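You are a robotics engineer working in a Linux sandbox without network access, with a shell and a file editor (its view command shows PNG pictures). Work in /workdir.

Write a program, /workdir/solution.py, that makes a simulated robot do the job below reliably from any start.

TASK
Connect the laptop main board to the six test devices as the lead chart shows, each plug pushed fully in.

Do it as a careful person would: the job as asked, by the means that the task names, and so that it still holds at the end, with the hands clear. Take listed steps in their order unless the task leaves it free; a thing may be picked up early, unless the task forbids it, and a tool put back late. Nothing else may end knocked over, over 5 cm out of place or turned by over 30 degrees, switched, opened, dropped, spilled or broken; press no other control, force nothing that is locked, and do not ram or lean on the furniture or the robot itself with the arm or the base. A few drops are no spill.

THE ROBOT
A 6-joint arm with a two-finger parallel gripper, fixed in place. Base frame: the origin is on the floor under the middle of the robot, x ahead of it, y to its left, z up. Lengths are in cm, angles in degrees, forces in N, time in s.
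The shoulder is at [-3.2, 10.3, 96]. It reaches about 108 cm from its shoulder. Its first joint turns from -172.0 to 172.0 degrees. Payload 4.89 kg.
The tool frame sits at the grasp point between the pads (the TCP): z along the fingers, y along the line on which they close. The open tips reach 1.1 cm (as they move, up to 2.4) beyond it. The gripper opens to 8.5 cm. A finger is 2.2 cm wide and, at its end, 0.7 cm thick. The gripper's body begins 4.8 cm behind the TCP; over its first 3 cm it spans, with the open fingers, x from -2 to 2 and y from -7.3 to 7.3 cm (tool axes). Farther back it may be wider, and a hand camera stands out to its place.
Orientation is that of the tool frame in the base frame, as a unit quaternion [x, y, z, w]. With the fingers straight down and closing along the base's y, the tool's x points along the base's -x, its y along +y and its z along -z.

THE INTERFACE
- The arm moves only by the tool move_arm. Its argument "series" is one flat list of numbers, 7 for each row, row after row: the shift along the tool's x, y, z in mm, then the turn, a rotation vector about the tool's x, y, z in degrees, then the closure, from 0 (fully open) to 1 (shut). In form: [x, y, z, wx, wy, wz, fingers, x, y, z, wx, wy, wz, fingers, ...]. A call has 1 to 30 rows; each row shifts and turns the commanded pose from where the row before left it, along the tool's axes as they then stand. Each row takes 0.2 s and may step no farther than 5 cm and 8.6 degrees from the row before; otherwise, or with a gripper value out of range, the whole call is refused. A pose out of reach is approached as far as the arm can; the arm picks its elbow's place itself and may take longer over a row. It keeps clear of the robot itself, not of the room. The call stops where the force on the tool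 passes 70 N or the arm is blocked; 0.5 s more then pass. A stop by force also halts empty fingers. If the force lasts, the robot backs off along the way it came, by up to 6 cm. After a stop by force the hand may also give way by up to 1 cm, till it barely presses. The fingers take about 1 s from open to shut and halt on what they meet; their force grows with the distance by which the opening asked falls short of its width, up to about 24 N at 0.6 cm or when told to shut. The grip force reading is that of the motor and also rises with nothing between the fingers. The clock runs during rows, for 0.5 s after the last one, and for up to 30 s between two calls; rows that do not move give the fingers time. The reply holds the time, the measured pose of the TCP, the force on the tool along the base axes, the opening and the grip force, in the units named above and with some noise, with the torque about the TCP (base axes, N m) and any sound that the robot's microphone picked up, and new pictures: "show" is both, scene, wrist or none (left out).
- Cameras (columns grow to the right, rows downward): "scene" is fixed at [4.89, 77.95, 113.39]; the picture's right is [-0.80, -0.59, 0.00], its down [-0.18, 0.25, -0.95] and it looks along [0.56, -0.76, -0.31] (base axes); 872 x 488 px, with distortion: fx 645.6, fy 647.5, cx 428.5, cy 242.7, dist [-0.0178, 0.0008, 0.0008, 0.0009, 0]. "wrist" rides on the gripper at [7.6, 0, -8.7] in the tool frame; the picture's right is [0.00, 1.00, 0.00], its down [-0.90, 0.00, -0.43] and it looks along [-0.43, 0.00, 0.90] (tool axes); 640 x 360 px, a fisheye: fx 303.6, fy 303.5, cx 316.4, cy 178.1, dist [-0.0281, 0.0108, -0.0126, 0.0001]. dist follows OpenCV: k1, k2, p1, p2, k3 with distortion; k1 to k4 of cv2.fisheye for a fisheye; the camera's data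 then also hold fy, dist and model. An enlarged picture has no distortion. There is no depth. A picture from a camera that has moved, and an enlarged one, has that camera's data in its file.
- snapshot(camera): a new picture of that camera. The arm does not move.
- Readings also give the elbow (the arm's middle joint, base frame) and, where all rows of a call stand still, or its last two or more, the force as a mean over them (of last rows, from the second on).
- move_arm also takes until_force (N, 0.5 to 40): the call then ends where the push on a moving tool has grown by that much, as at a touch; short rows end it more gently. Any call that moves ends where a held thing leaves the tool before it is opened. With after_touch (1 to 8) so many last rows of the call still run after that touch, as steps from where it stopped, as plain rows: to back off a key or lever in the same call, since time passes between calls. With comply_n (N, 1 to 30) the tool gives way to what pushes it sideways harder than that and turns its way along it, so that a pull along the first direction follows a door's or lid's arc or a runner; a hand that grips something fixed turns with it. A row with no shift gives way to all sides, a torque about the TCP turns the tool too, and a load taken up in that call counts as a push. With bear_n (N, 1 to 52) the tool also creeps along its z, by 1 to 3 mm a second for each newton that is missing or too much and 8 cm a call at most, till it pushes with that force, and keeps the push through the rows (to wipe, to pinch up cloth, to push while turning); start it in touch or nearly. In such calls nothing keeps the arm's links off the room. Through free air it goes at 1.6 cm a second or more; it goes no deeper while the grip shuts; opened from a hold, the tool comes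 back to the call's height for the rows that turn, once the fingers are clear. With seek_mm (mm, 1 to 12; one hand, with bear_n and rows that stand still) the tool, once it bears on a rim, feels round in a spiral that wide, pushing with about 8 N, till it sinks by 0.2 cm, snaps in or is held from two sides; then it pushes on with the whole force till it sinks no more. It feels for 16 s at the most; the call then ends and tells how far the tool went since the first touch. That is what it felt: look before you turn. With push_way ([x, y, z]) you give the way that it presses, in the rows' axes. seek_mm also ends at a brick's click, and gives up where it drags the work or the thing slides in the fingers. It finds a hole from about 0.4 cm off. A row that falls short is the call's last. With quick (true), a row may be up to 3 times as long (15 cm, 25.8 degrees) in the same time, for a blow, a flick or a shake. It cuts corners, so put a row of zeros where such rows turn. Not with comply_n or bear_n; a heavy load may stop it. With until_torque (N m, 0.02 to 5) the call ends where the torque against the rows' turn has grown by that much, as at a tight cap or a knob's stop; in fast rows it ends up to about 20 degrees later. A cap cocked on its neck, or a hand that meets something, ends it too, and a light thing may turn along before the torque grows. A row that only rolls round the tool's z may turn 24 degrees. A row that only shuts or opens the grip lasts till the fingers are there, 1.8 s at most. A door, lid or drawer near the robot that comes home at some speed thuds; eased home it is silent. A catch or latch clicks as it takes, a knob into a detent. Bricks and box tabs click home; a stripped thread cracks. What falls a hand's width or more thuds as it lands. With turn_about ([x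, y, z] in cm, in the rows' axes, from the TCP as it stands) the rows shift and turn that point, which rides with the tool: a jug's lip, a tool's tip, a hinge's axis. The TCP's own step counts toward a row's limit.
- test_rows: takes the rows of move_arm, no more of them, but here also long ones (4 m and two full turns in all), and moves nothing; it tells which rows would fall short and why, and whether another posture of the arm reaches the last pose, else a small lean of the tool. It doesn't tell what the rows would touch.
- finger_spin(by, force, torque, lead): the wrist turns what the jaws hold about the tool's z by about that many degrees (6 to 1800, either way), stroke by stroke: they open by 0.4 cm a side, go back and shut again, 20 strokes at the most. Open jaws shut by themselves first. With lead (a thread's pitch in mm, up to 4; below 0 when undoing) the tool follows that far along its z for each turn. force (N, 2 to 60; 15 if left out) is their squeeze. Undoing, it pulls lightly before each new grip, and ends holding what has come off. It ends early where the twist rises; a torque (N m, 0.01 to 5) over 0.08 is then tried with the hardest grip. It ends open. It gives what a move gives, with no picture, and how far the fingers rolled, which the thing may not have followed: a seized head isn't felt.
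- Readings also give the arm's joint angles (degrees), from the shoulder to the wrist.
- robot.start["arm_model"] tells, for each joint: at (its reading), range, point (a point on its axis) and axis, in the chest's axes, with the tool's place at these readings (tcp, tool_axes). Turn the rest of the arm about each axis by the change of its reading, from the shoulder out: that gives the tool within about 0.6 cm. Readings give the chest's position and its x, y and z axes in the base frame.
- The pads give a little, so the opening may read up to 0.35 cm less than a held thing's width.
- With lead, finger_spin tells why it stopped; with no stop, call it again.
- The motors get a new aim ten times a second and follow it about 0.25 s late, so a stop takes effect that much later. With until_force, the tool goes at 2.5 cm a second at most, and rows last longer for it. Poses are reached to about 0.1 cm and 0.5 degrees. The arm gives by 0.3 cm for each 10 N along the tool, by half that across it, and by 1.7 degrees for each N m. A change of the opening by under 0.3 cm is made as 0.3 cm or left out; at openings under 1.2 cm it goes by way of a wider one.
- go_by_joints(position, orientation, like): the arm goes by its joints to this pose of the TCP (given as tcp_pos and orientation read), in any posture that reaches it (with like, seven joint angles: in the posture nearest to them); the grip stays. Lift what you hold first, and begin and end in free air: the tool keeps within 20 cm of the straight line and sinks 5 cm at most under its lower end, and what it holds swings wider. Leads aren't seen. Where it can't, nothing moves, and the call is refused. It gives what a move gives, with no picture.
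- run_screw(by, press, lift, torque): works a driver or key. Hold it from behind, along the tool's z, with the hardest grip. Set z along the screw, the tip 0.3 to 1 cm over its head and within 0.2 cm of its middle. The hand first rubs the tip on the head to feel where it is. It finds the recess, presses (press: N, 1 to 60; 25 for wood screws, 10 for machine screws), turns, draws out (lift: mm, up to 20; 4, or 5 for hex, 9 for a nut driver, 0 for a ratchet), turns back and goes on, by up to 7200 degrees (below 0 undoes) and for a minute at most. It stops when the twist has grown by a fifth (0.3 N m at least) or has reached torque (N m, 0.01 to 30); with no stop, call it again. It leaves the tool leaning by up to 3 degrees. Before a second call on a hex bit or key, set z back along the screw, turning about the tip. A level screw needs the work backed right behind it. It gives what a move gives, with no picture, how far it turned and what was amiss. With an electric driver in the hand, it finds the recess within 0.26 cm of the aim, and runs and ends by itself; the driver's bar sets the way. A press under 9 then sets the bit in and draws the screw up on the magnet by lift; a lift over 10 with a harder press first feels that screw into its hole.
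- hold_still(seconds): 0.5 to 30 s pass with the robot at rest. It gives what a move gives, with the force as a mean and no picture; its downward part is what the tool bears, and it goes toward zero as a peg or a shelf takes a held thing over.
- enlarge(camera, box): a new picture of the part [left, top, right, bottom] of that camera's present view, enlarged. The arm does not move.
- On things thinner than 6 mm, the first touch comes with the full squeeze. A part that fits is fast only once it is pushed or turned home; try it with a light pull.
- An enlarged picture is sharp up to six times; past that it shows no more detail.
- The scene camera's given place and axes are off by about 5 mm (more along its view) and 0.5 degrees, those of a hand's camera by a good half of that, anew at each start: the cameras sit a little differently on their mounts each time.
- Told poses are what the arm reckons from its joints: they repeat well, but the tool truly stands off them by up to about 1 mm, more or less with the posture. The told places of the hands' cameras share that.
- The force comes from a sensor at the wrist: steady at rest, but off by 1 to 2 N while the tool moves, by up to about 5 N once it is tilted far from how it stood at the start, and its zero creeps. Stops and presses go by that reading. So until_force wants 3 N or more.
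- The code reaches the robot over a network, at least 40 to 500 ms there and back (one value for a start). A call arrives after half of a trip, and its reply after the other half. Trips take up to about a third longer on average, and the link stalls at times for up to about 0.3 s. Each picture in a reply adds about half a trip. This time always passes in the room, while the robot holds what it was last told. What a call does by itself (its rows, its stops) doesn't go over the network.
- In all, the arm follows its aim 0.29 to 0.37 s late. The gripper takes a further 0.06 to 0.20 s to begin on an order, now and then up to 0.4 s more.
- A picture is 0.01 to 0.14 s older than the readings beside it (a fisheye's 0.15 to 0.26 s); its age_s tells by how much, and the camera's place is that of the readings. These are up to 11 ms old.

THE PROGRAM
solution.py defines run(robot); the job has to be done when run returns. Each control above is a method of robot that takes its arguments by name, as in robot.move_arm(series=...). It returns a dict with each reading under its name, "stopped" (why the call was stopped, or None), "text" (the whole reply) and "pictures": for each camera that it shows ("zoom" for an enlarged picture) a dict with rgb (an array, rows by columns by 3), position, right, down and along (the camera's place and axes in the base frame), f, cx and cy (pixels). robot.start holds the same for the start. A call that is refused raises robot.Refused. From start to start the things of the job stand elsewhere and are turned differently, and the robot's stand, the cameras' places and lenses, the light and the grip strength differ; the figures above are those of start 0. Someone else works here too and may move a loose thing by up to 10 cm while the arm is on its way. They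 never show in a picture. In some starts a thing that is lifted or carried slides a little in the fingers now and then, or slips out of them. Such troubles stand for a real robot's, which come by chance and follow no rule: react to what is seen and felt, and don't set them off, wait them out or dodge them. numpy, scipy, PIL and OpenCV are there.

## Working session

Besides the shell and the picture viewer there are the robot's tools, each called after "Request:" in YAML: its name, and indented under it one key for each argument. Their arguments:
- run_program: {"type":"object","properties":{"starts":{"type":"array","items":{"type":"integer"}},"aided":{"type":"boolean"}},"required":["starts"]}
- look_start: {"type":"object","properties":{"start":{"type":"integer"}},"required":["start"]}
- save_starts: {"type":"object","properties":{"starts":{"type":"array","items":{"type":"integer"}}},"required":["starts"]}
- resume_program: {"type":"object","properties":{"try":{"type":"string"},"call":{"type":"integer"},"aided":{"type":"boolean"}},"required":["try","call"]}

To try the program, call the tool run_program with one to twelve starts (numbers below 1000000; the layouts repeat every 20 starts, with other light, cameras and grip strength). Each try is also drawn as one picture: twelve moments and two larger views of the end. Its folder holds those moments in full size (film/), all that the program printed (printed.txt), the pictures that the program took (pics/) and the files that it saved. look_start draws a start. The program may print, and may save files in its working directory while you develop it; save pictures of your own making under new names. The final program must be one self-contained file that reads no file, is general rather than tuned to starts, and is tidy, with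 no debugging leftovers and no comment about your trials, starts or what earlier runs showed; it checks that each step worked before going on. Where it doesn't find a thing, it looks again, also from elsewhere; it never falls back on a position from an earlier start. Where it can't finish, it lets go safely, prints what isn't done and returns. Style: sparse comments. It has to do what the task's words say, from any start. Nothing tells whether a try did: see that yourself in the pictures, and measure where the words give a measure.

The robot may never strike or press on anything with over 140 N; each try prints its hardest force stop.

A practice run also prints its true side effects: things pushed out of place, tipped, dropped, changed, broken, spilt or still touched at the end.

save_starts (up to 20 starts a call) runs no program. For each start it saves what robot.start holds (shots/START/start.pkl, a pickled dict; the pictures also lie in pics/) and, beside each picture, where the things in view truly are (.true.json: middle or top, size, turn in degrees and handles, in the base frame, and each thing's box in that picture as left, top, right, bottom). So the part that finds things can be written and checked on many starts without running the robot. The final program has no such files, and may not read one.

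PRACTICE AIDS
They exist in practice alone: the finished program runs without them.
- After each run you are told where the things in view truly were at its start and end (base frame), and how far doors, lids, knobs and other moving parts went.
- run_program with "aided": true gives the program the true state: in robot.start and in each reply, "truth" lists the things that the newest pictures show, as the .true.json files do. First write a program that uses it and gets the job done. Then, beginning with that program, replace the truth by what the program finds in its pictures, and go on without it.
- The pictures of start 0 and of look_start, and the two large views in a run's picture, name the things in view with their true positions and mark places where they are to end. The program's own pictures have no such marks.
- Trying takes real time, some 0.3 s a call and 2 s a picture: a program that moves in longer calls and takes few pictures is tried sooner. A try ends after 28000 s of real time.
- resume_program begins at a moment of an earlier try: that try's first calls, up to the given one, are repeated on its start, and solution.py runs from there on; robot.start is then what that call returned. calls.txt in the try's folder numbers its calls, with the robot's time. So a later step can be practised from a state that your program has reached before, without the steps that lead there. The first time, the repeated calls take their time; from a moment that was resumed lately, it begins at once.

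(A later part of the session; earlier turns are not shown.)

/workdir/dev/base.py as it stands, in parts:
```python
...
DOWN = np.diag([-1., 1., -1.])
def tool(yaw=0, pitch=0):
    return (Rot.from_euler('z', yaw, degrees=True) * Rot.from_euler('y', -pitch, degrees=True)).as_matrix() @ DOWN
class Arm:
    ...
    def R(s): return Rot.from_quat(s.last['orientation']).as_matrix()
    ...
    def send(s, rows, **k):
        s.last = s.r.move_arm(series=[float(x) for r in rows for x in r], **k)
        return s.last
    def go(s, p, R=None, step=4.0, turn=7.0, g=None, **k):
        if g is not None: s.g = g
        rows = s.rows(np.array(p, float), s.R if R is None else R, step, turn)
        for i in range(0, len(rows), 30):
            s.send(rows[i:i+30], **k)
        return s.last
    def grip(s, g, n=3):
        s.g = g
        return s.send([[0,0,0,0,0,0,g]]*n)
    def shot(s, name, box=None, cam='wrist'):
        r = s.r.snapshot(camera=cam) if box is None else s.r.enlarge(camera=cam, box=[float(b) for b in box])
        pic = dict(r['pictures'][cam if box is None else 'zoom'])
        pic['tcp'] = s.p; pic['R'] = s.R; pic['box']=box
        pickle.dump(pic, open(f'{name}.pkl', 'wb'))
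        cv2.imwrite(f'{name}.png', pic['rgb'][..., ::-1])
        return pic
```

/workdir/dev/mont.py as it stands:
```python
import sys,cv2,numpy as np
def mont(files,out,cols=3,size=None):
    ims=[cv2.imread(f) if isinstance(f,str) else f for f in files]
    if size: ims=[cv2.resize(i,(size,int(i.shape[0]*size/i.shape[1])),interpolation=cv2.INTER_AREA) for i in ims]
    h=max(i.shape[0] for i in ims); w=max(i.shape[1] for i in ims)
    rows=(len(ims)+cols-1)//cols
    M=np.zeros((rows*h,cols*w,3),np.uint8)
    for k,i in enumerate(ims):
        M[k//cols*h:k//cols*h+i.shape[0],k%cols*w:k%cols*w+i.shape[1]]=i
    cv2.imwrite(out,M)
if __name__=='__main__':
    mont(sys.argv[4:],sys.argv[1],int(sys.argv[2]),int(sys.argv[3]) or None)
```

View /workdir/v/a.png

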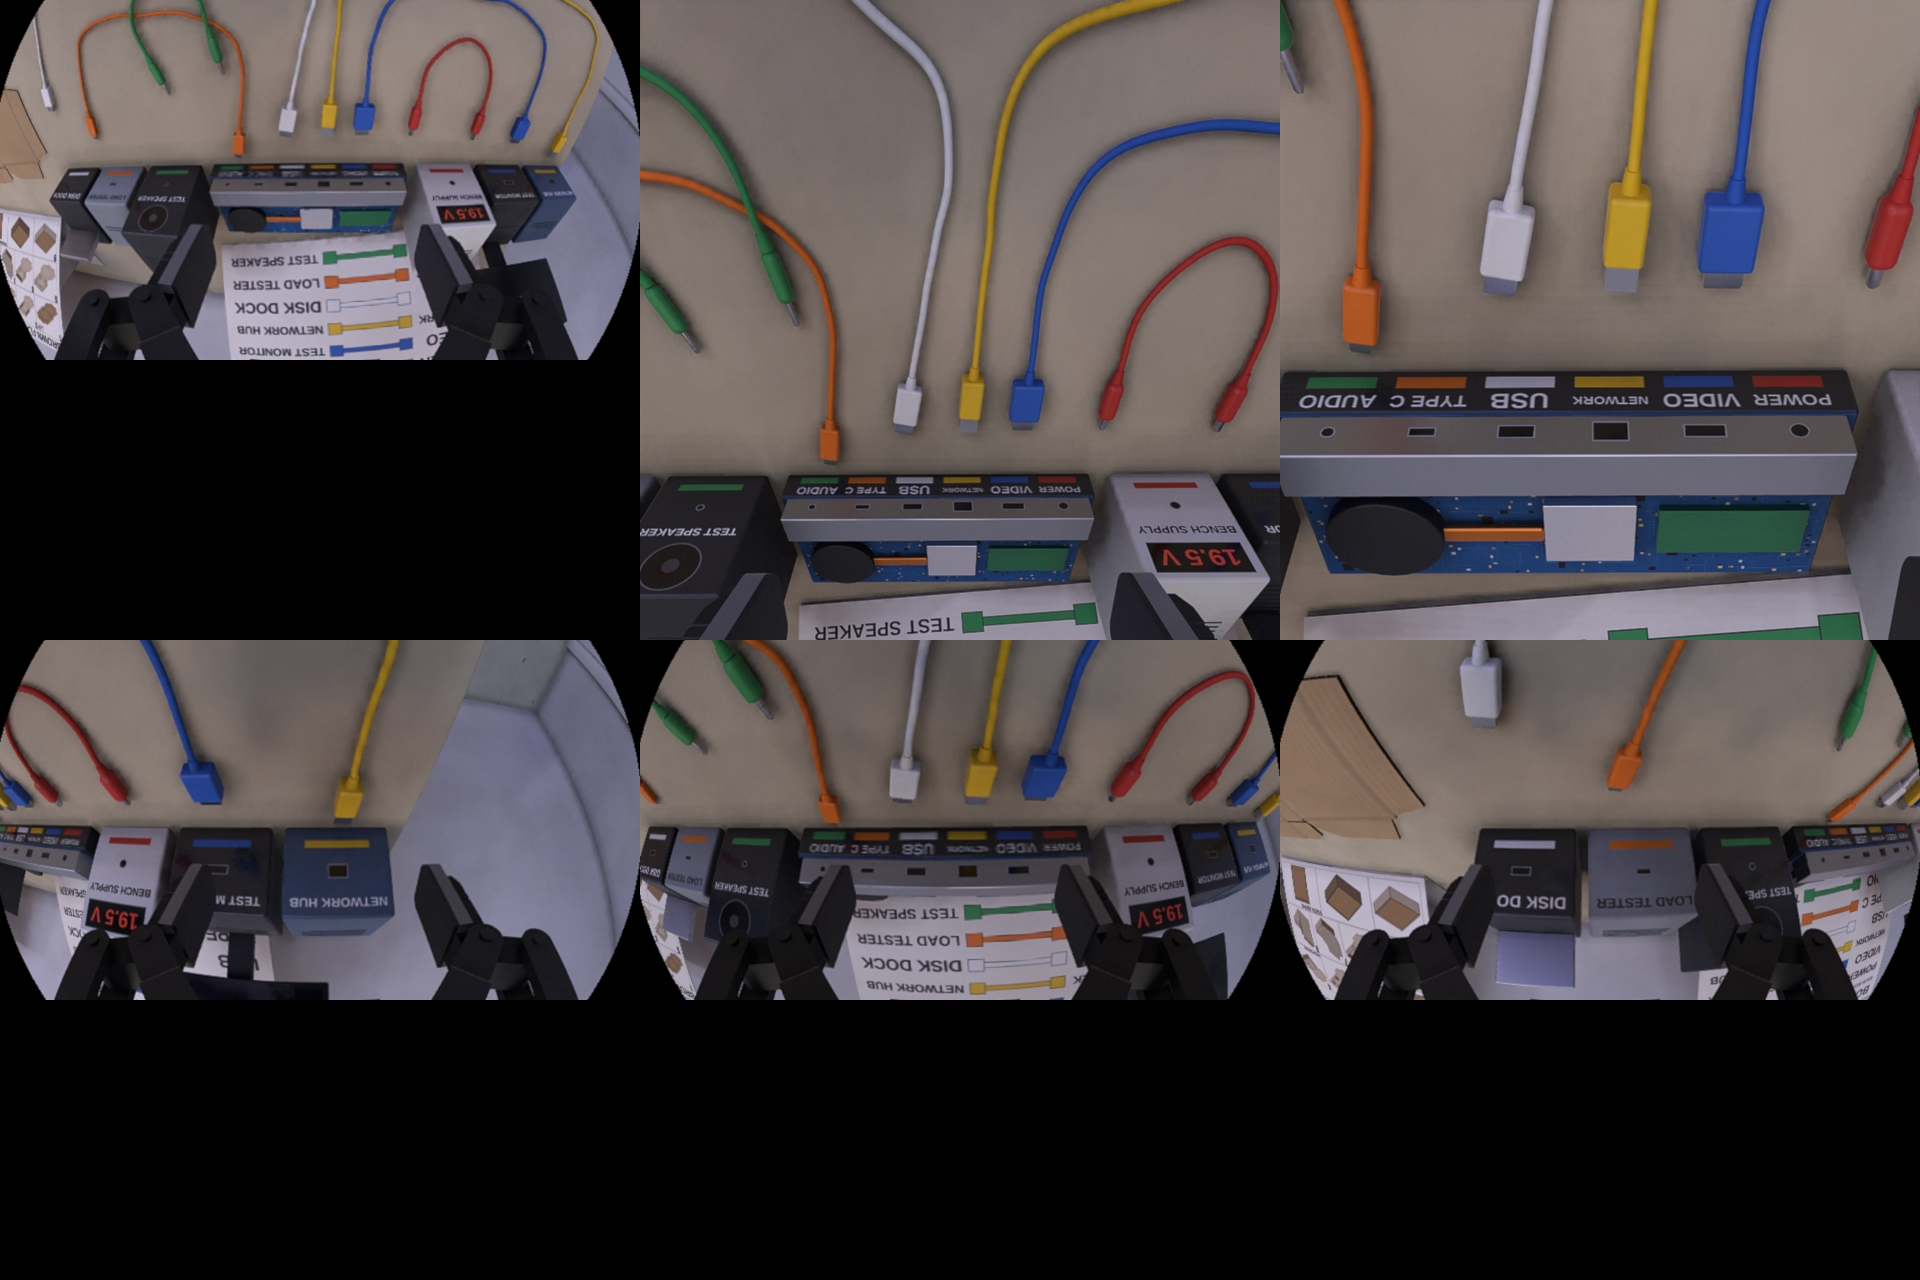

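View /workdir/v/b.png

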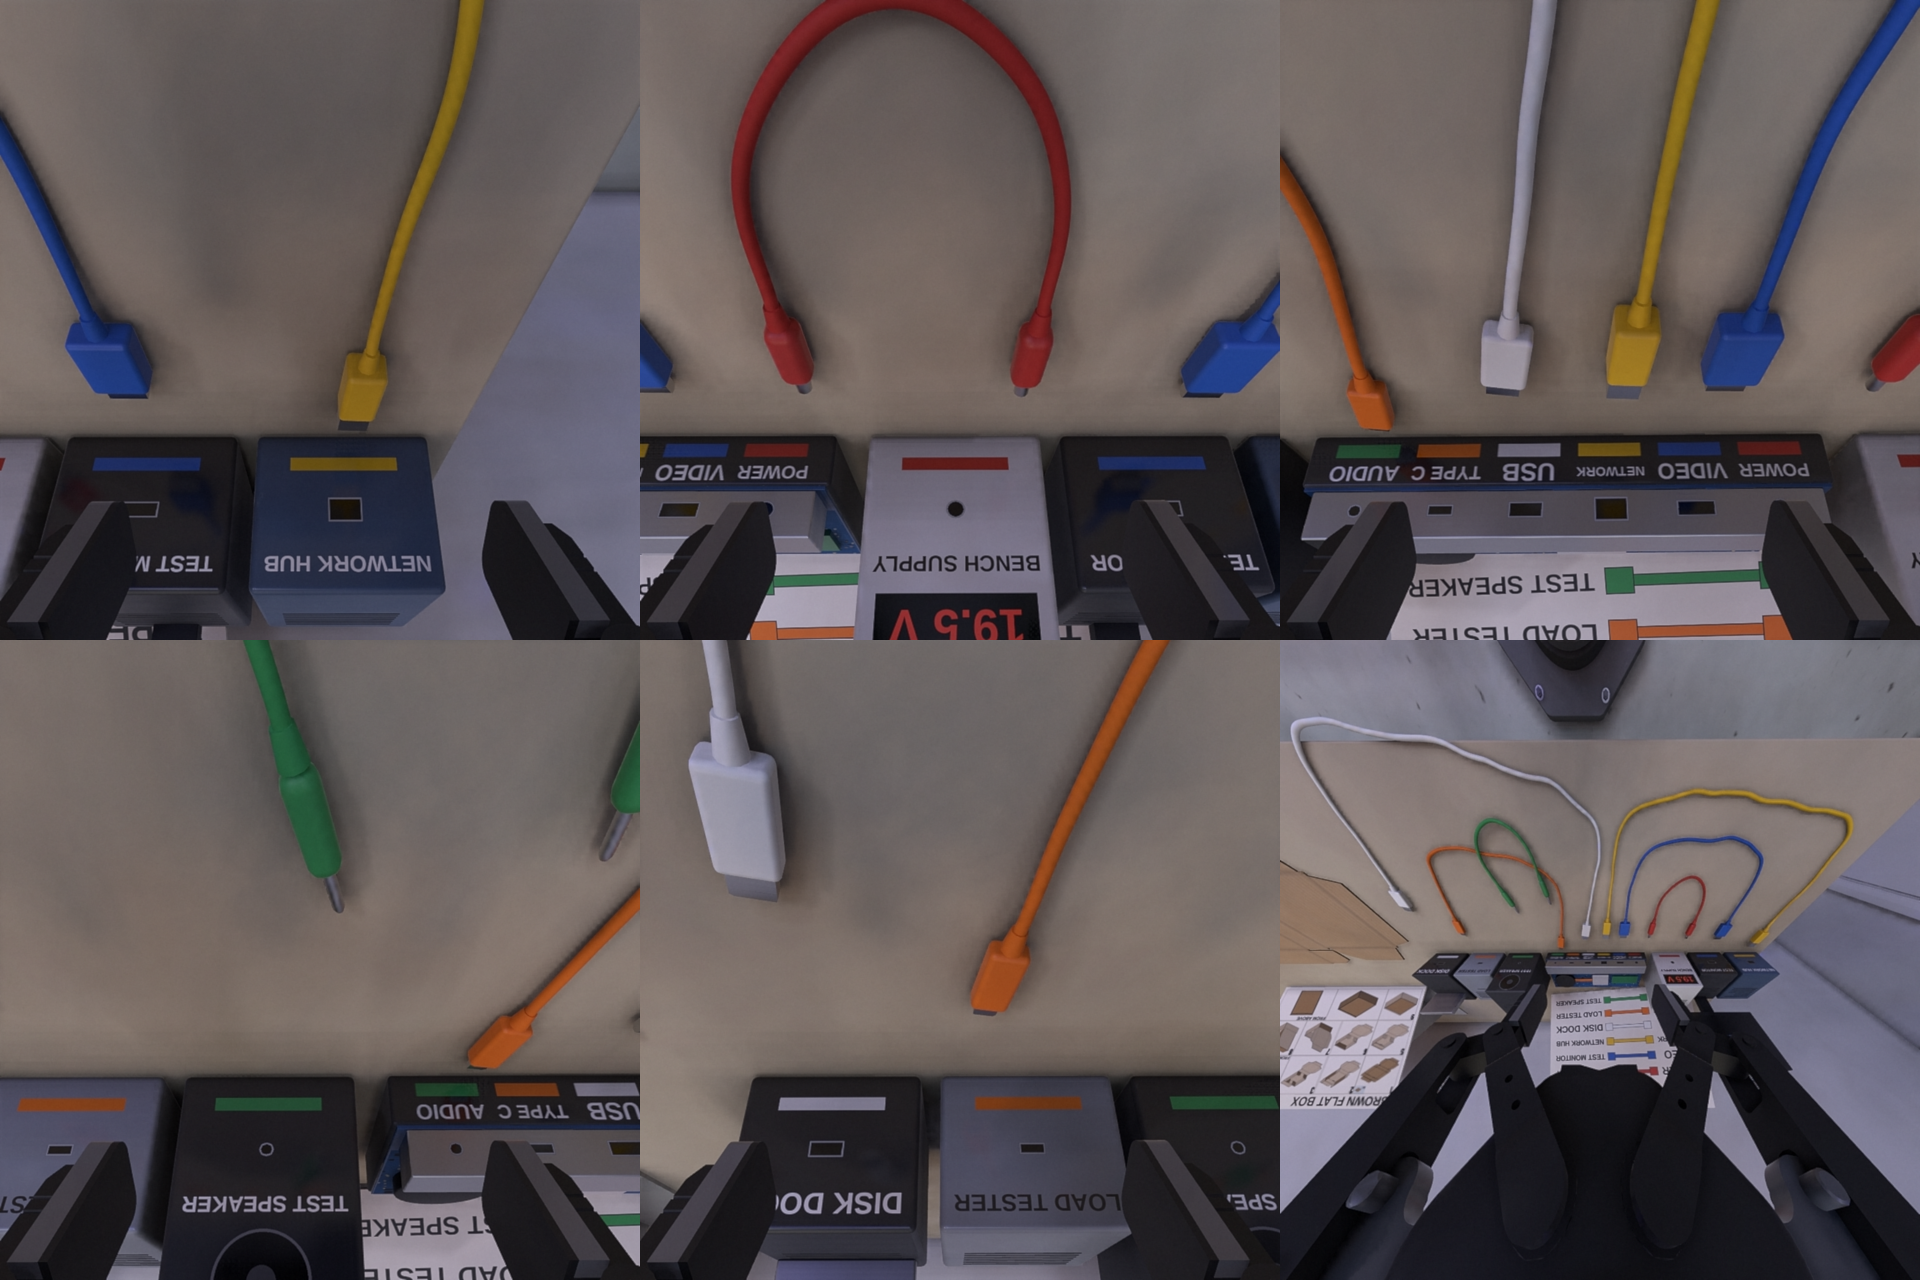

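```bash
cd /workdir; cat >> dev/base.py <<'EOF'
def project(pic, P):
    d = np.asarray(P, float) - pic['position']
    x, y, z = d @ pic['right'], d @ pic['down'], d @ pic['along']
    if pic.get('model') == 'fisheye':
        r = np.hypot(x, y) + 1e-12; t = np.arctan2(r, z); k = pic['dist']
        s = t * (1 + k[0]*t**2 + k[1]*t**4 + k[2]*t**6 + k[3]*t**8) / r
        u, v = x * s, y * s
    else:
        u, v = x / z, y / z
        if pic.get('model') == 'radial':
            k = pic['dist']; r2 = u*u + v*v; s = 1 + k[0]*r2 + k[1]*r2**2 + k[4]*r2**3
            u, v = u*s + 2*k[2]*u*v + k[3]*(r2+2*u*u), v*s + k[2]*(r2+2*v*v) + 2*k[3]*u*v
    return np.stack([pic['cx'] + pic['f'] * u, pic['cy'] + pic.get('fy', pic['f']) * v], -1)
def rectify(pic, origin, eu, ev, nu, nv):
    U, V = np.meshgrid(np.arange(nu), np.arange(nv))
    P = np.asarray(origin) + U[..., None] * np.asarray(eu) + V[..., None] * np.asarray(ev)
    m = project(pic, P).astype(np.float32)
    return cv2.remap(pic['rgb'], m[..., 0], m[..., 1], cv2.INTER_LINEAR)
def ray(pic, uv):
    uv=np.asarray(uv,float)
    d = (uv[...,0:1]-pic['cx'])/pic['f']*pic['right'] + (uv[...,1:2]-pic['cy'])/pic['f']*pic['down'] + pic['along']
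    return d/np.linalg.norm(d,axis=-1,keepdims=True)
def tri(pics, uvs):
    A=np.zeros((3,3)); b=np.zeros(3)
    for p,uv in zip(pics,uvs):
        d=ray(p,uv); M=np.eye(3)-np.outer(d,d); A+=M; b+=M@p['position']
    return np.linalg.solve(A,b)
def zoom_at(a, name, P, half=53):
    pic = a.wrist()
    u, v = project(pic, P)
    u=np.clip(u,half,640-half); v=np.clip(v,half,360-half)
    return a.shot(name, [u-half, v-half, u+half, v+half])
def wrist(s):
    w = dict(s.r.start['pictures']['wrist']); R=s.R
    w['position'] = s.p + R @ [7.6,0,-8.7]; w['right']=R@[0,1,0]; w['down']=R@[-.9022,0,-.4312]; w['along']=R@[-.4312,0,.9022]
    return w
Arm.wrist=wrist
def load(f): return pickle.load(open(f,'rb'))
EOF
cat > /tmp/t.py <<'EOF'
import sys; sys.path.insert(0,'dev')
from base import *
D='runs/002_start0/'
a3=load(D+'a3.pkl'); c2=load(D+'c2.pkl')
for n,u,v in [('net',(1611-1280,431),(1611-1280,509)),('usb',(1516-1280,432),(1525-1280,509.5)),('c',(1422-1280,432),(1440-1280,510)),('vid',(1705-1280,431),(1697-1280,508)),('aud',(1327-1280,432),(1354-1280,510)),('ybar',(1609-1280,382),(1609-1280,449))]:
    print(n,tri([a3,c2],[u,v]))
for k in ('position','right','down','along','f','cx','cy'): print(repr(c2[k].tolist() if hasattr(c2[k],'tolist') else c2[k]))
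print(c2['tcp'].tolist(), c2['R'].T@(c2['position']-c2['tcp']))
EOF
python3 /tmp/t.py
```

```text
net [68.93  8.9  77.71]
usb [69.01  5.26 77.69]
c [69.    1.65 77.7 ]
vid [68.96 12.53 77.68]
aud [69.01 -2.   77.68]
ybar [69.09  8.88 74.81]
[48.75, 8.08, 84.7]
[0.0023, 1.0, 0.0037]
[0.489, -0.0044, 0.8723]
[0.8723, -0.0002, -0.489]
496.3
310.8
420.1
[59.99, 8.04, 81.98] [ 7.61  0.06 -8.71]
```

```bash
cd /workdir; cat dev/base.py > solution.py; cat >> solution.py <<'EOF'
def run(robot):
    a = Arm(robot)
    a.go([55, 8, 95], tool(0, 20))
    ports={'hub':41.6,'mon':32.9,'sup':24.2,'pow':16.15,'vid':12.5,'net':8.9,'usb':5.26,'c':1.63,'aud':-2,'spk':-10.2,'load':-18.7,'dock':-27.3}
    for n,y in ports.items():
        a.go([64, y, 79.5], tool(0, 35))
        zoom_at(a,'p_'+n,[69,y,77.0],half=53)
    a.go([55, -20, 95], tool(0, 0))
    a.go([55, 9, 95], tool(0, 0))
    for n,P in {'whi':[62.6,5.3,74.4],'yel':[62.1,9.5,74.6],'blu':[62.2,13.1,74.5],'red':[62.2,18.6,74.5],'ora':[65.6,-.5,74.4]}.items():
        a.go([P[0]-1, P[1], 80], tool(0, 0))
        zoom_at(a,'t_'+n,P,half=70)
    a.go([55, 0, 85], tool(0, 0))
    a.go([53, -4, 80], tool(0, 0))
    a.shot('t_grn',[160,20,480,340])
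    a.go([55, 9, 95], tool(0, 0))
    a.shot('sc',[330,250,480,340],'scene')
EOF
```

```text
(no output)
```

Request:
run_program:
  starts: [0]

```text
start 0: the program ran to its end; ended at 35 s after 42 calls; force stops 0; side effects: none; picture: runs/003_start0/film.png
truly, at the start (base frame, cm): red test lead middle [56.0, 22.9, 74.3]; red plug middle [62.2, 18.6, 74.5], turned -92.0 degrees; red plug middle [62.5, 26.6, 74.5], turned -92.0 degrees; blue test lead middle [52.1, 23.5, 74.2]; blue plug middle [62.2, 13.1, 74.5], turned -91.0 degrees; blue plug middle [62.6, 33.4, 74.5], turned -91.0 degrees; yellow test lead middle [49.2, 26.8, 74.2]; yellow plug middle [62.1, 9.5, 74.6], turned -94.0 degrees; yellow plug middle [64.5, 42.0, 74.6], turned -94.0 degrees; white test lead middle [45.6, -7.9, 74.2]; white plug middle [62.6, 5.3, 74.4], turned -102.0 degrees; white plug middle [56.0, -26.7, 74.4], turned -102.0 degrees; orange test lead middle [53.6, -8.4, 74.2]; orange plug middle [65.6, -0.5, 74.4], turned -101.0 degrees; orange plug middle [61.6, -20.4, 74.4], turned -101.0 degrees; green test lead middle [49.1, -5.8, 74.6]
truly, at the end (base frame, cm): red test lead middle [56.0, 22.9, 74.3]; red plug middle [62.2, 18.6, 74.5], turned -92.0 degrees; red plug middle [62.5, 26.6, 74.5], turned -92.0 degrees; blue test lead middle [52.1, 23.5, 74.2]; blue plug middle [62.2, 13.1, 74.5], turned -91.0 degrees; blue plug middle [62.6, 33.4, 74.5], turned -91.0 degrees; yellow test lead middle [49.2, 26.8, 74.2]; yellow plug middle [62.1, 9.5, 74.6], turned -94.0 degrees; yellow plug middle [64.5, 42.0, 74.6], turned -94.0 degrees; white test lead middle [45.6, -7.9, 74.2]; white plug middle [62.6, 5.3, 74.4], turned -102.0 degrees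; white plug middle [56.0, -26.7, 74.4], turned -102.0 degrees; orange test lead middle [53.6, -8.4, 74.2]; orange plug middle [65.6, -0.5, 74.4], turned -101.0 degrees; orange plug middle [61.6, -20.4, 74.4], turned -101.0 degrees; green test lead middle [49.1, -5.8, 74.6]
```

```bash
cd /workdir; cat > /tmp/t.py <<'EOF'
import sys; sys.path.insert(0,'dev')
from base import *
from mont import mont
D='runs/003_start0/'
ports={'hub':41.6,'mon':32.9,'sup':24.2,'pow':16.15,'vid':12.5,'net':8.9,'usb':5.26,'c':1.63,'aud':-2,'spk':-10.2,'load':-18.7,'dock':-27.3}
ims=[]
for n,y in ports.items():
    p=load(D+f'p_{n}.pkl')
    ims.append(rectify(p,[69,y+2,79],[0,-.01,0],[0,0,-.01],400,500)[...,::-1])
mont(ims,'v/a.png',4)
mont([D+f't_{n}.png' for n in 'whi yel blu red ora grn'.split()],'v/b.png',3,500)
EOF
python3 /tmp/t.py
```

```text
(no output)
```

View /workdir/v/a.png

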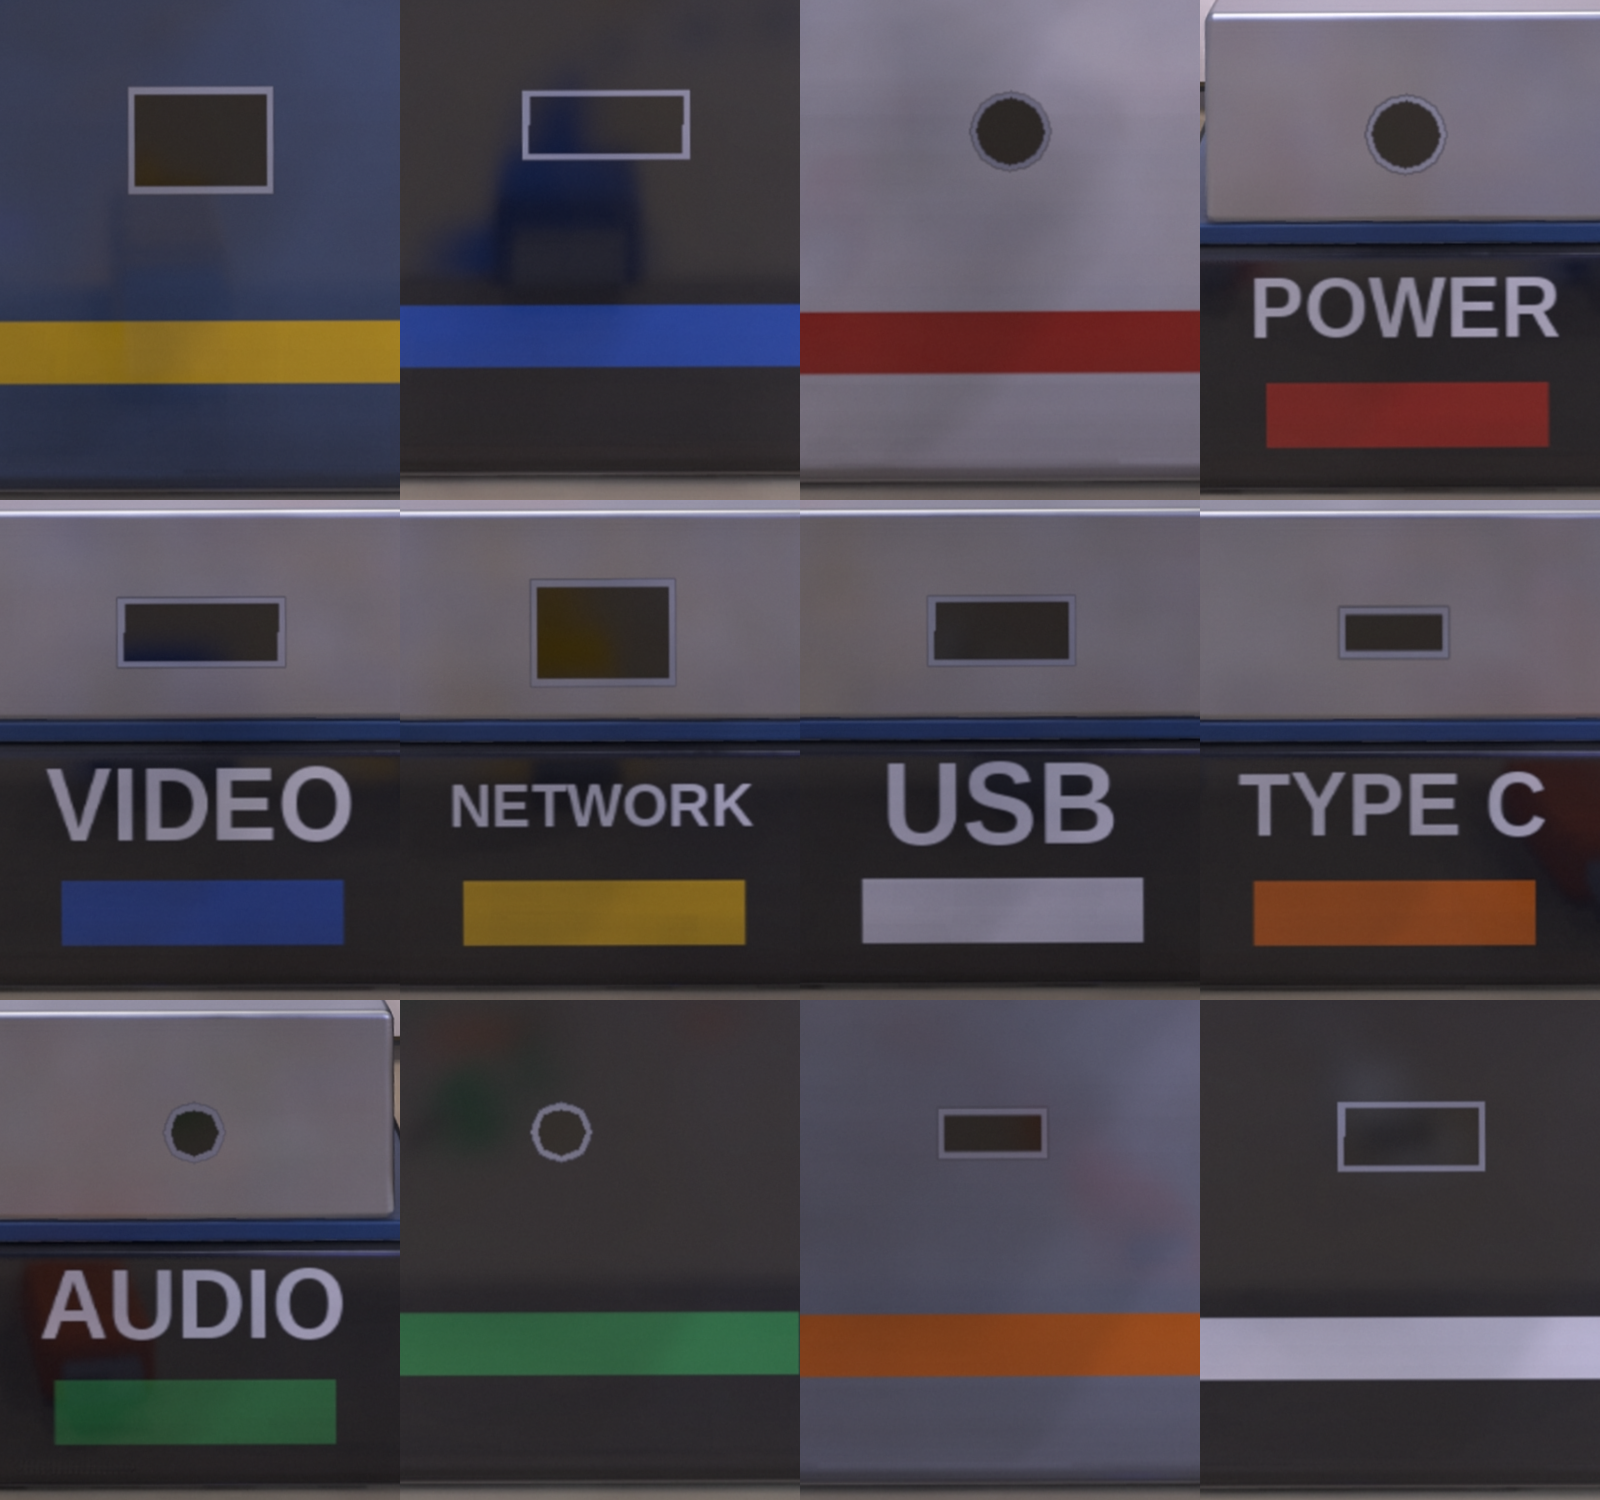

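View /workdir/v/b.png

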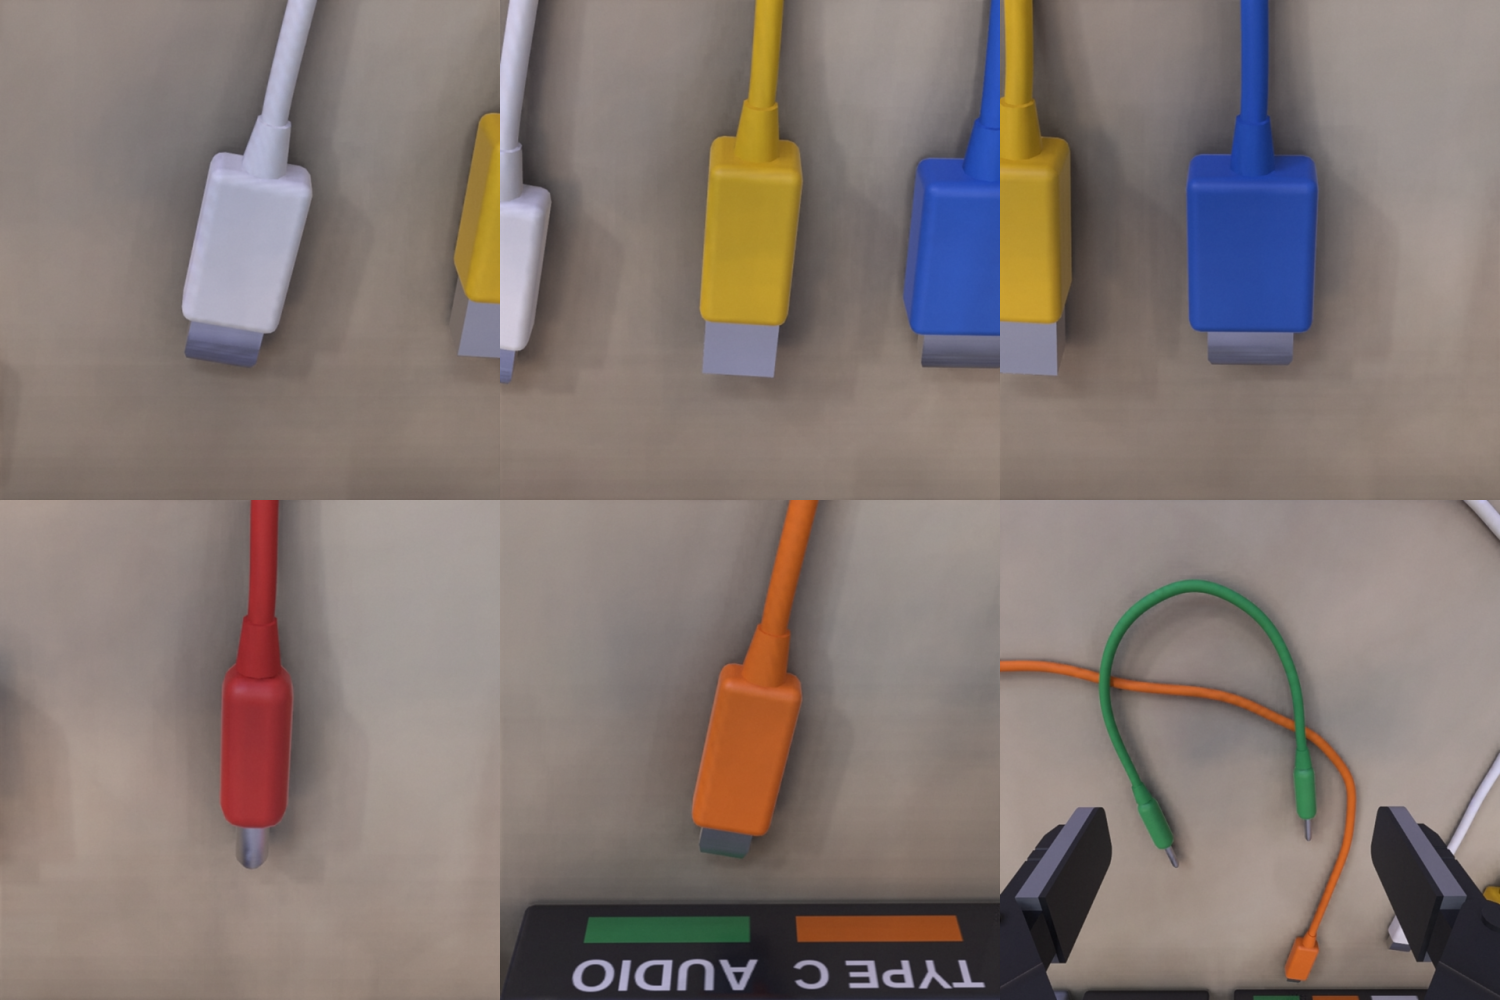

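```bash
cd /workdir; cat > /tmp/t.py <<'EOF'
import sys; sys.path.insert(0,'dev')
from base import *
from mont import mont
D='runs/003_start0/'
ims=[]
for n,(P,yaw,h) in {'whi':([62.6,5.3,74.4],-12,.9),'yel':([62.1,9.5,74.6],-4,1.3),'blu':([62.2,13.1,74.5],-1,1.1),'red':([62.2,18.6,74.5],-2,1.1),'ora':([65.6,-.5,74.4],-11,.8)}.items():
    p=load(D+f't_{n}.pkl')
    e=np.array([np.cos(np.radians(yaw)),np.sin(np.radians(yaw)),0]); l=np.array([-e[1],e[0],0])
    o=np.array(P)+3*e+1.5*l; o[2]=74+h/2
    im=rectify(p,o,-l*.01,-e*.01,300,600)[...,::-1].copy()
    for k in range(0,600,50): cv2.line(im,(0,k),(12,k),(0,0,0)); cv2.putText(im,f'{3-k/100:.1f}',(14,k+4),0,.4,(0,0,0))
    cv2.line(im,(150,0),(150,600),(0,255,0))
    ims.append(im)
mont(ims,'v/a.png',5)
EOF
python3 /tmp/t.py
```

```text
(no output)
```

View /workdir/v/a.png

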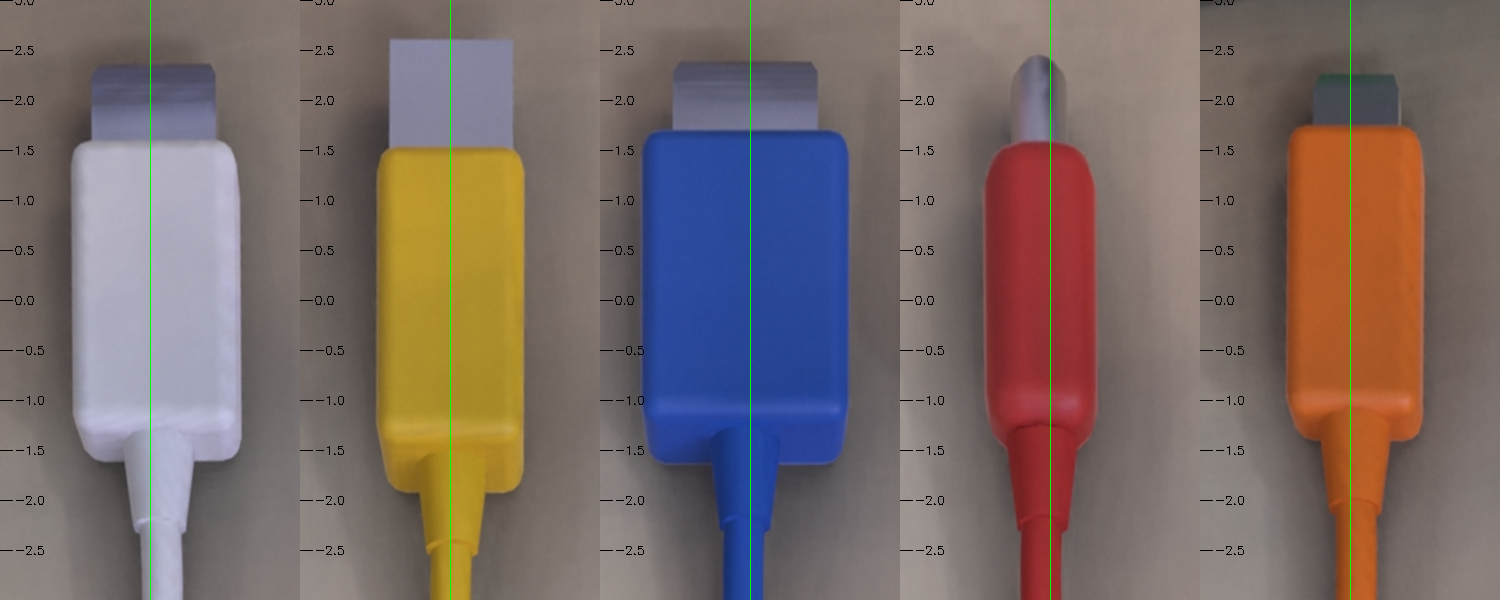

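```bash
cd /workdir; cat >> dev/base.py <<'EOF'
def st(a, tag=''):
    r=a.last
    print(tag, 't',r['time_s'],'p',r['tcp_pos'],'rv',np.degrees(Rot.from_matrix(a.R@DOWN.T).as_rotvec()),'F',r['force'],'T',r['torque'],'w',r['width'],r['finger_force'],'stop',r['stopped'], [l for l in r['text'].split('\n') if not l.startswith(('time_s','tcp_pos','orientation','force:','torque','width','finger_force','joint','elbow','chest'))])
EOF
cat dev/base.py > solution.py; cat >> solution.py <<'EOF'
def run(robot):
    a = Arm(robot)
    a.go([55, 8, 90], tool(0, 20))
    for g in (.3,.5,.6,.7,.8,.9,1,.68):
        a.grip(g); st(a,f'g{g}')
    yaw=-12; R=tool(yaw,20)
    tip=np.array([62.6,5.3,74.48])
    a.go(tip-R[:,2]*2.4+[0,0,4],R); st(a,'above')
    a.go(tip-R[:,2]*2.4+[0,0,1.5],R); st(a,'above')
    a.go(tip-R[:,2]*2.4,R,step=.5); st(a,'down')
    zoom_at(a,'pre',tip,70)
    a.grip(1,1); st(a,'grip')
    zoom_at(a,'grip',tip,70)
    off=a.R.T@(np.array([62.6,5.3,74.45])-a.p); print('off',off)
    a.go(a.p+[0,0,3.3],R,step=1); st(a,'lift')
    R=tool(0,20)
    def at(x,y=5.26,z=77.68): return np.array([x-2.25,y,z])-R@off
    a.go(at(67),R,step=1); st(a,'pre')
    a.go(at(68.5),R,step=1); st(a,'pre')
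    zoom_at(a,'near',a.p+R@off,70)
    a.shot('s_near',[330,230,480,330],'scene')
    for x in np.arange(68.7,70.5,.2):
        a.send([[*(R.T@[2,0,0]),0,0,0,1]]); st(a,f'x{x:.1f}')
        if abs(a.last['force'][0])>30: break
    zoom_at(a,'in',a.p+R@off,70)
    a.grip(.7); st(a,'open')
    a.go(a.p+[-2,0,4],R); st(a,'away')
    zoom_at(a,'after',[68,5.26,77.7],70)
    a.shot('s_after',[330,230,480,330],'scene')
EOF
```

```text
(no output)
```

Request:
run_program:
  starts: [0]

```text
start 0: the program ran to its end; ended at 38 s after 34 calls; force stops 0; side effects: none; picture: runs/004_start0/film.png
truly, at the start (base frame, cm): red test lead middle [56.0, 22.9, 74.3]; red plug middle [62.2, 18.6, 74.5], turned -92.0 degrees; red plug middle [62.5, 26.6, 74.5], turned -92.0 degrees; blue test lead middle [52.1, 23.5, 74.2]; blue plug middle [62.2, 13.1, 74.5], turned -91.0 degrees; blue plug middle [62.6, 33.4, 74.5], turned -91.0 degrees; yellow test lead middle [49.2, 26.8, 74.2]; yellow plug middle [62.1, 9.5, 74.6], turned -94.0 degrees; yellow plug middle [64.5, 42.0, 74.6], turned -94.0 degrees; white test lead middle [45.6, -7.9, 74.2]; white plug middle [62.6, 5.3, 74.4], turned -102.0 degrees; white plug middle [56.0, -26.7, 74.4], turned -102.0 degrees; orange test lead middle [53.6, -8.4, 74.2]; orange plug middle [65.6, -0.5, 74.4], turned -101.0 degrees; orange plug middle [61.6, -20.4, 74.4], turned -101.0 degrees; green test lead middle [49.1, -5.8, 74.6]
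truly, at the end (base frame, cm): red test lead middle [56.0, 22.9, 74.3]; red plug middle [62.2, 18.6, 74.5], turned -92.0 degrees; red plug middle [62.5, 26.6, 74.5], turned -92.0 degrees; blue test lead middle [52.1, 23.5, 74.2]; blue plug middle [62.2, 13.1, 74.5], turned -91.0 degrees; blue plug middle [62.6, 33.4, 74.5], turned -91.0 degrees; yellow test lead middle [49.2, 26.8, 74.2]; yellow plug middle [62.1, 9.5, 74.6], turned -94.0 degrees; yellow plug middle [64.5, 42.0, 74.6], turned -94.0 degrees; white test lead middle [47.9, -8.6, 74.8]; white plug middle [67.7, 5.3, 77.6], turned -90.0 degrees; white plug middle [56.0, -26.7, 74.4], turned -102.0 degrees; orange test lead middle [53.6, -8.4, 74.2]; orange plug middle [65.6, -0.5, 74.4], turned -101.0 degrees; orange plug middle [61.6, -20.4, 74.4], turned -101.0 degrees; green test lead middle [49.1, -5.8, 74.6]
0.1] T [-0.05, -0.03, -0.02] w 2.67 0.1 stop None ['mean force: [-0.26, 0.32, -0.12]']
above t 17.6 p [61.82, 5.48, 80.66] rv [ -1.85 -19.85 -12.12] F [-0.1, 0.5, 0.1] T [-0.1, -0.03, -0.03] w 2.67 0.2 stop None []
above t 18.6 p [61.8, 5.49, 78.24] rv [ -1.85 -20.08 -12.12] F [0.1, 0.3, 0.2] T [-0.04, 0.01, -0.03] w 2.67 0.0 stop None []
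down t 20.1 p [61.81, 5.47, 76.77] rv [ -2.08 -19.73 -11.65] F [0.0, 0.5, -0.5] T [-0.07, -0.03, -0.03] w 2.67 0.1 stop None []
grip t 21.5 p [61.8, 5.48, 76.78] rv [ -2.31 -19.95 -11.53] F [0.3, 0.4, 0.4] T [-0.05, 0.04, -0.02] w 1.59 23.5 stop None ['mean force: [0.18, 0.25, 0.26]']
off [ 0.03 -0.    2.47]
lift t 23.1 p [61.8, 5.48, 80.08] rv [ -2.08 -19.72 -11.99] F [0.0, 0.2, -0.5] T [-0.06, -0.04, -0.03] w 1.59 24.1 stop None []
pre t 24.4 p [63.91, 5.25, 80.01] rv [  0.12 -20.04   0.  ] F [-0.3, 0.4, -0.6] T [-0.08, -0.07, -0.03] w 1.59 23.7 stop None []
pre t 25.5 p [65.52, 5.31, 80.01] rv [  0.12 -20.04   0.  ] F [-0.3, 0.3, -0.1] T [-0.08, -0.04, -0.02] w 1.59 23.8 stop None []
x68.7 t 26.6 p [65.62, 5.26, 79.99] rv [  0.12 -20.04   0.  ] F [-0.4, 0.3, -0.3] T [-0.06, -0.07, -0.02] w 1.59 24.0 stop None []
x68.9 t 27.6 p [65.84, 5.31, 79.98] rv [  0.12 -20.04   0.  ] F [-0.7, 0.3, 0.3] T [-0.06, -0.09, -0.02] w 1.59 23.5 stop None []
x69.1 t 28.5 p [66.04, 5.28, 79.93] rv [  0.12 -19.92   0.  ] F [-3.1, 0.3, -0.5] T [-0.11, 0.03, -0.04] w 1.59 24.4 stop None []
x69.3 t 29.4 p [66.15, 5.33, 79.95] rv [  0.  -19.7   0. ] F [-5.2, -0.3, -2.0] T [-0.07, 0.05, -0.03] w 1.59 23.5 stop None []
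x69.5 t 30.3 p [66.24, 5.35, 79.96] rv [  0.12 -19.45   0.12] F [-9.1, 1.0, -1.4] T [-0.04, 0.18, 0.0] w 1.59 23.7 stop None []
x69.7 t 31.2 p [66.34, 5.37, 79.96] rv [  0.12 -19.34   0.12] F [-10.0, 1.5, -1.7] T [-0.04, 0.19, 0.01] w 1.59 24.0 stop None []
x69.9 t 32.1 p [66.49, 5.34, 79.96] rv [  0.23 -19.34   0.12] F [-14.9, 1.4, 1.5] T [-0.01, 0.25, 0.03] w 1.59 24.2 stop None []
x70.1 t 33.0 p [66.79, 5.35, 79.94] rv [  0.23 -19.45   0.12] F [-9.4, 1.8, 0.2] T [-0.06, 0.11, 0.0] w 1.59 23.7 stop None ['heard: snap']
x70.3 t 33.9 p [66.9, 5.36, 79.96] rv [  0.12 -19.23   0.12] F [-12.0, 1.0, -0.1] T [-0.05, 0.2, -0.01] w 1.59 23.8 stop None []
open t 36.2 p [66.9, 5.37, 79.96] rv [  0.12 -19.23   0.12] F [-0.6, 0.1, 0.0] T [-0.05, -0.1, -0.01] w 2.61 0.0 stop None ['mean force: [-0.54, 0.25, -0.09]']
away t 37.3 p [65.18, 5.34, 83.92] rv [ -0.46 -20.73   0.23] F [0.0, 1.0, -0.5] T [-0.14, -0.04, -0.07] w 2.61 0.1 stop None []
```

```bash
cd /workdir/runs/004_start0; head -9 printed.txt | cut -c1-170; python3 ../../dev/mont.py ../../v/a.png 4 450 pre.png grip.png near.png in.png after.png s_near.png s_after.png
```

```text
g0.3 t 4.8 p [54.98, 8.02, 90.05] rv [ -0.23 -20.04   0.23] F [-0.6, 0.4, -0.1] T [-0.06, -0.08, -0.03] w 5.91 0.2 stop None ['mean force: [-0.3, 0.23, -0.04]']
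g0.5 t 6.5 p [54.98, 8.02, 90.05] rv [ -0.23 -20.04   0.23] F [-0.4, 0.4, -0.2] T [-0.06, -0.06, -0.02] w 4.23 0.0 stop None ['mean force: [-0.31, 0.26, -0.09]']
g0.6 t 8.2 p [54.98, 8.02, 90.05] rv [ -0.23 -20.04   0.23] F [-0.1, 0.4, -0.1] T [-0.06, -0.03, -0.03] w 3.39 0.1 stop None ['mean force: [-0.29, 0.28, -0.07]']
g0.7 t 9.9 p [54.98, 8.02, 90.05] rv [ -0.23 -20.04   0.23] F [-0.2, 0.4, -0.1] T [-0.07, -0.03, -0.03] w 2.52 0.1 stop None ['mean force: [-0.26, 0.26, -0.07]']
g0.8 t 11.4 p [54.98, 8.02, 90.05] rv [ -0.23 -20.04   0.23] F [-0.2, 0.3, -0.3] T [-0.05, -0.04, -0.03] w 1.71 0.1 stop None ['mean force: [-0.26, 0.27, -0.09]']
g0.9 t 12.9 p [54.98, 8.02, 90.05] rv [ -0.23 -20.04   0.23] F [-0.3, 0.2, -0.2] T [-0.04, -0.06, -0.01] w 0.84 0.1 stop None ['mean force: [-0.24, 0.27, -0.12]']
g1 t 14.4 p [54.98, 8.02, 90.05] rv [ -0.23 -20.04   0.23] F [-0.4, 0.4, -0.1] T [-0.05, -0.05, -0.03] w 0.0 17.5 stop None ['mean force: [-0.24, 0.29, -0.1]']
g0.68 t 16.4 p [54.98, 8.02, 90.05] rv [ -0.23 -20.04   0.23] F [-0.2, 0.3, 0.1] T [-0.05, -0.03, -0.02] w 2.67 0.1 stop None ['mean force: [-0.26, 0.32, -0.12]']
above t 17.6 p [61.82, 5.48, 80.66] rv [ -1.85 -19.85 -12.12] F [-0.1, 0.5, 0.1] T [-0.1, -0.03, -0.03] w 2.67 0.2 stop None []
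```

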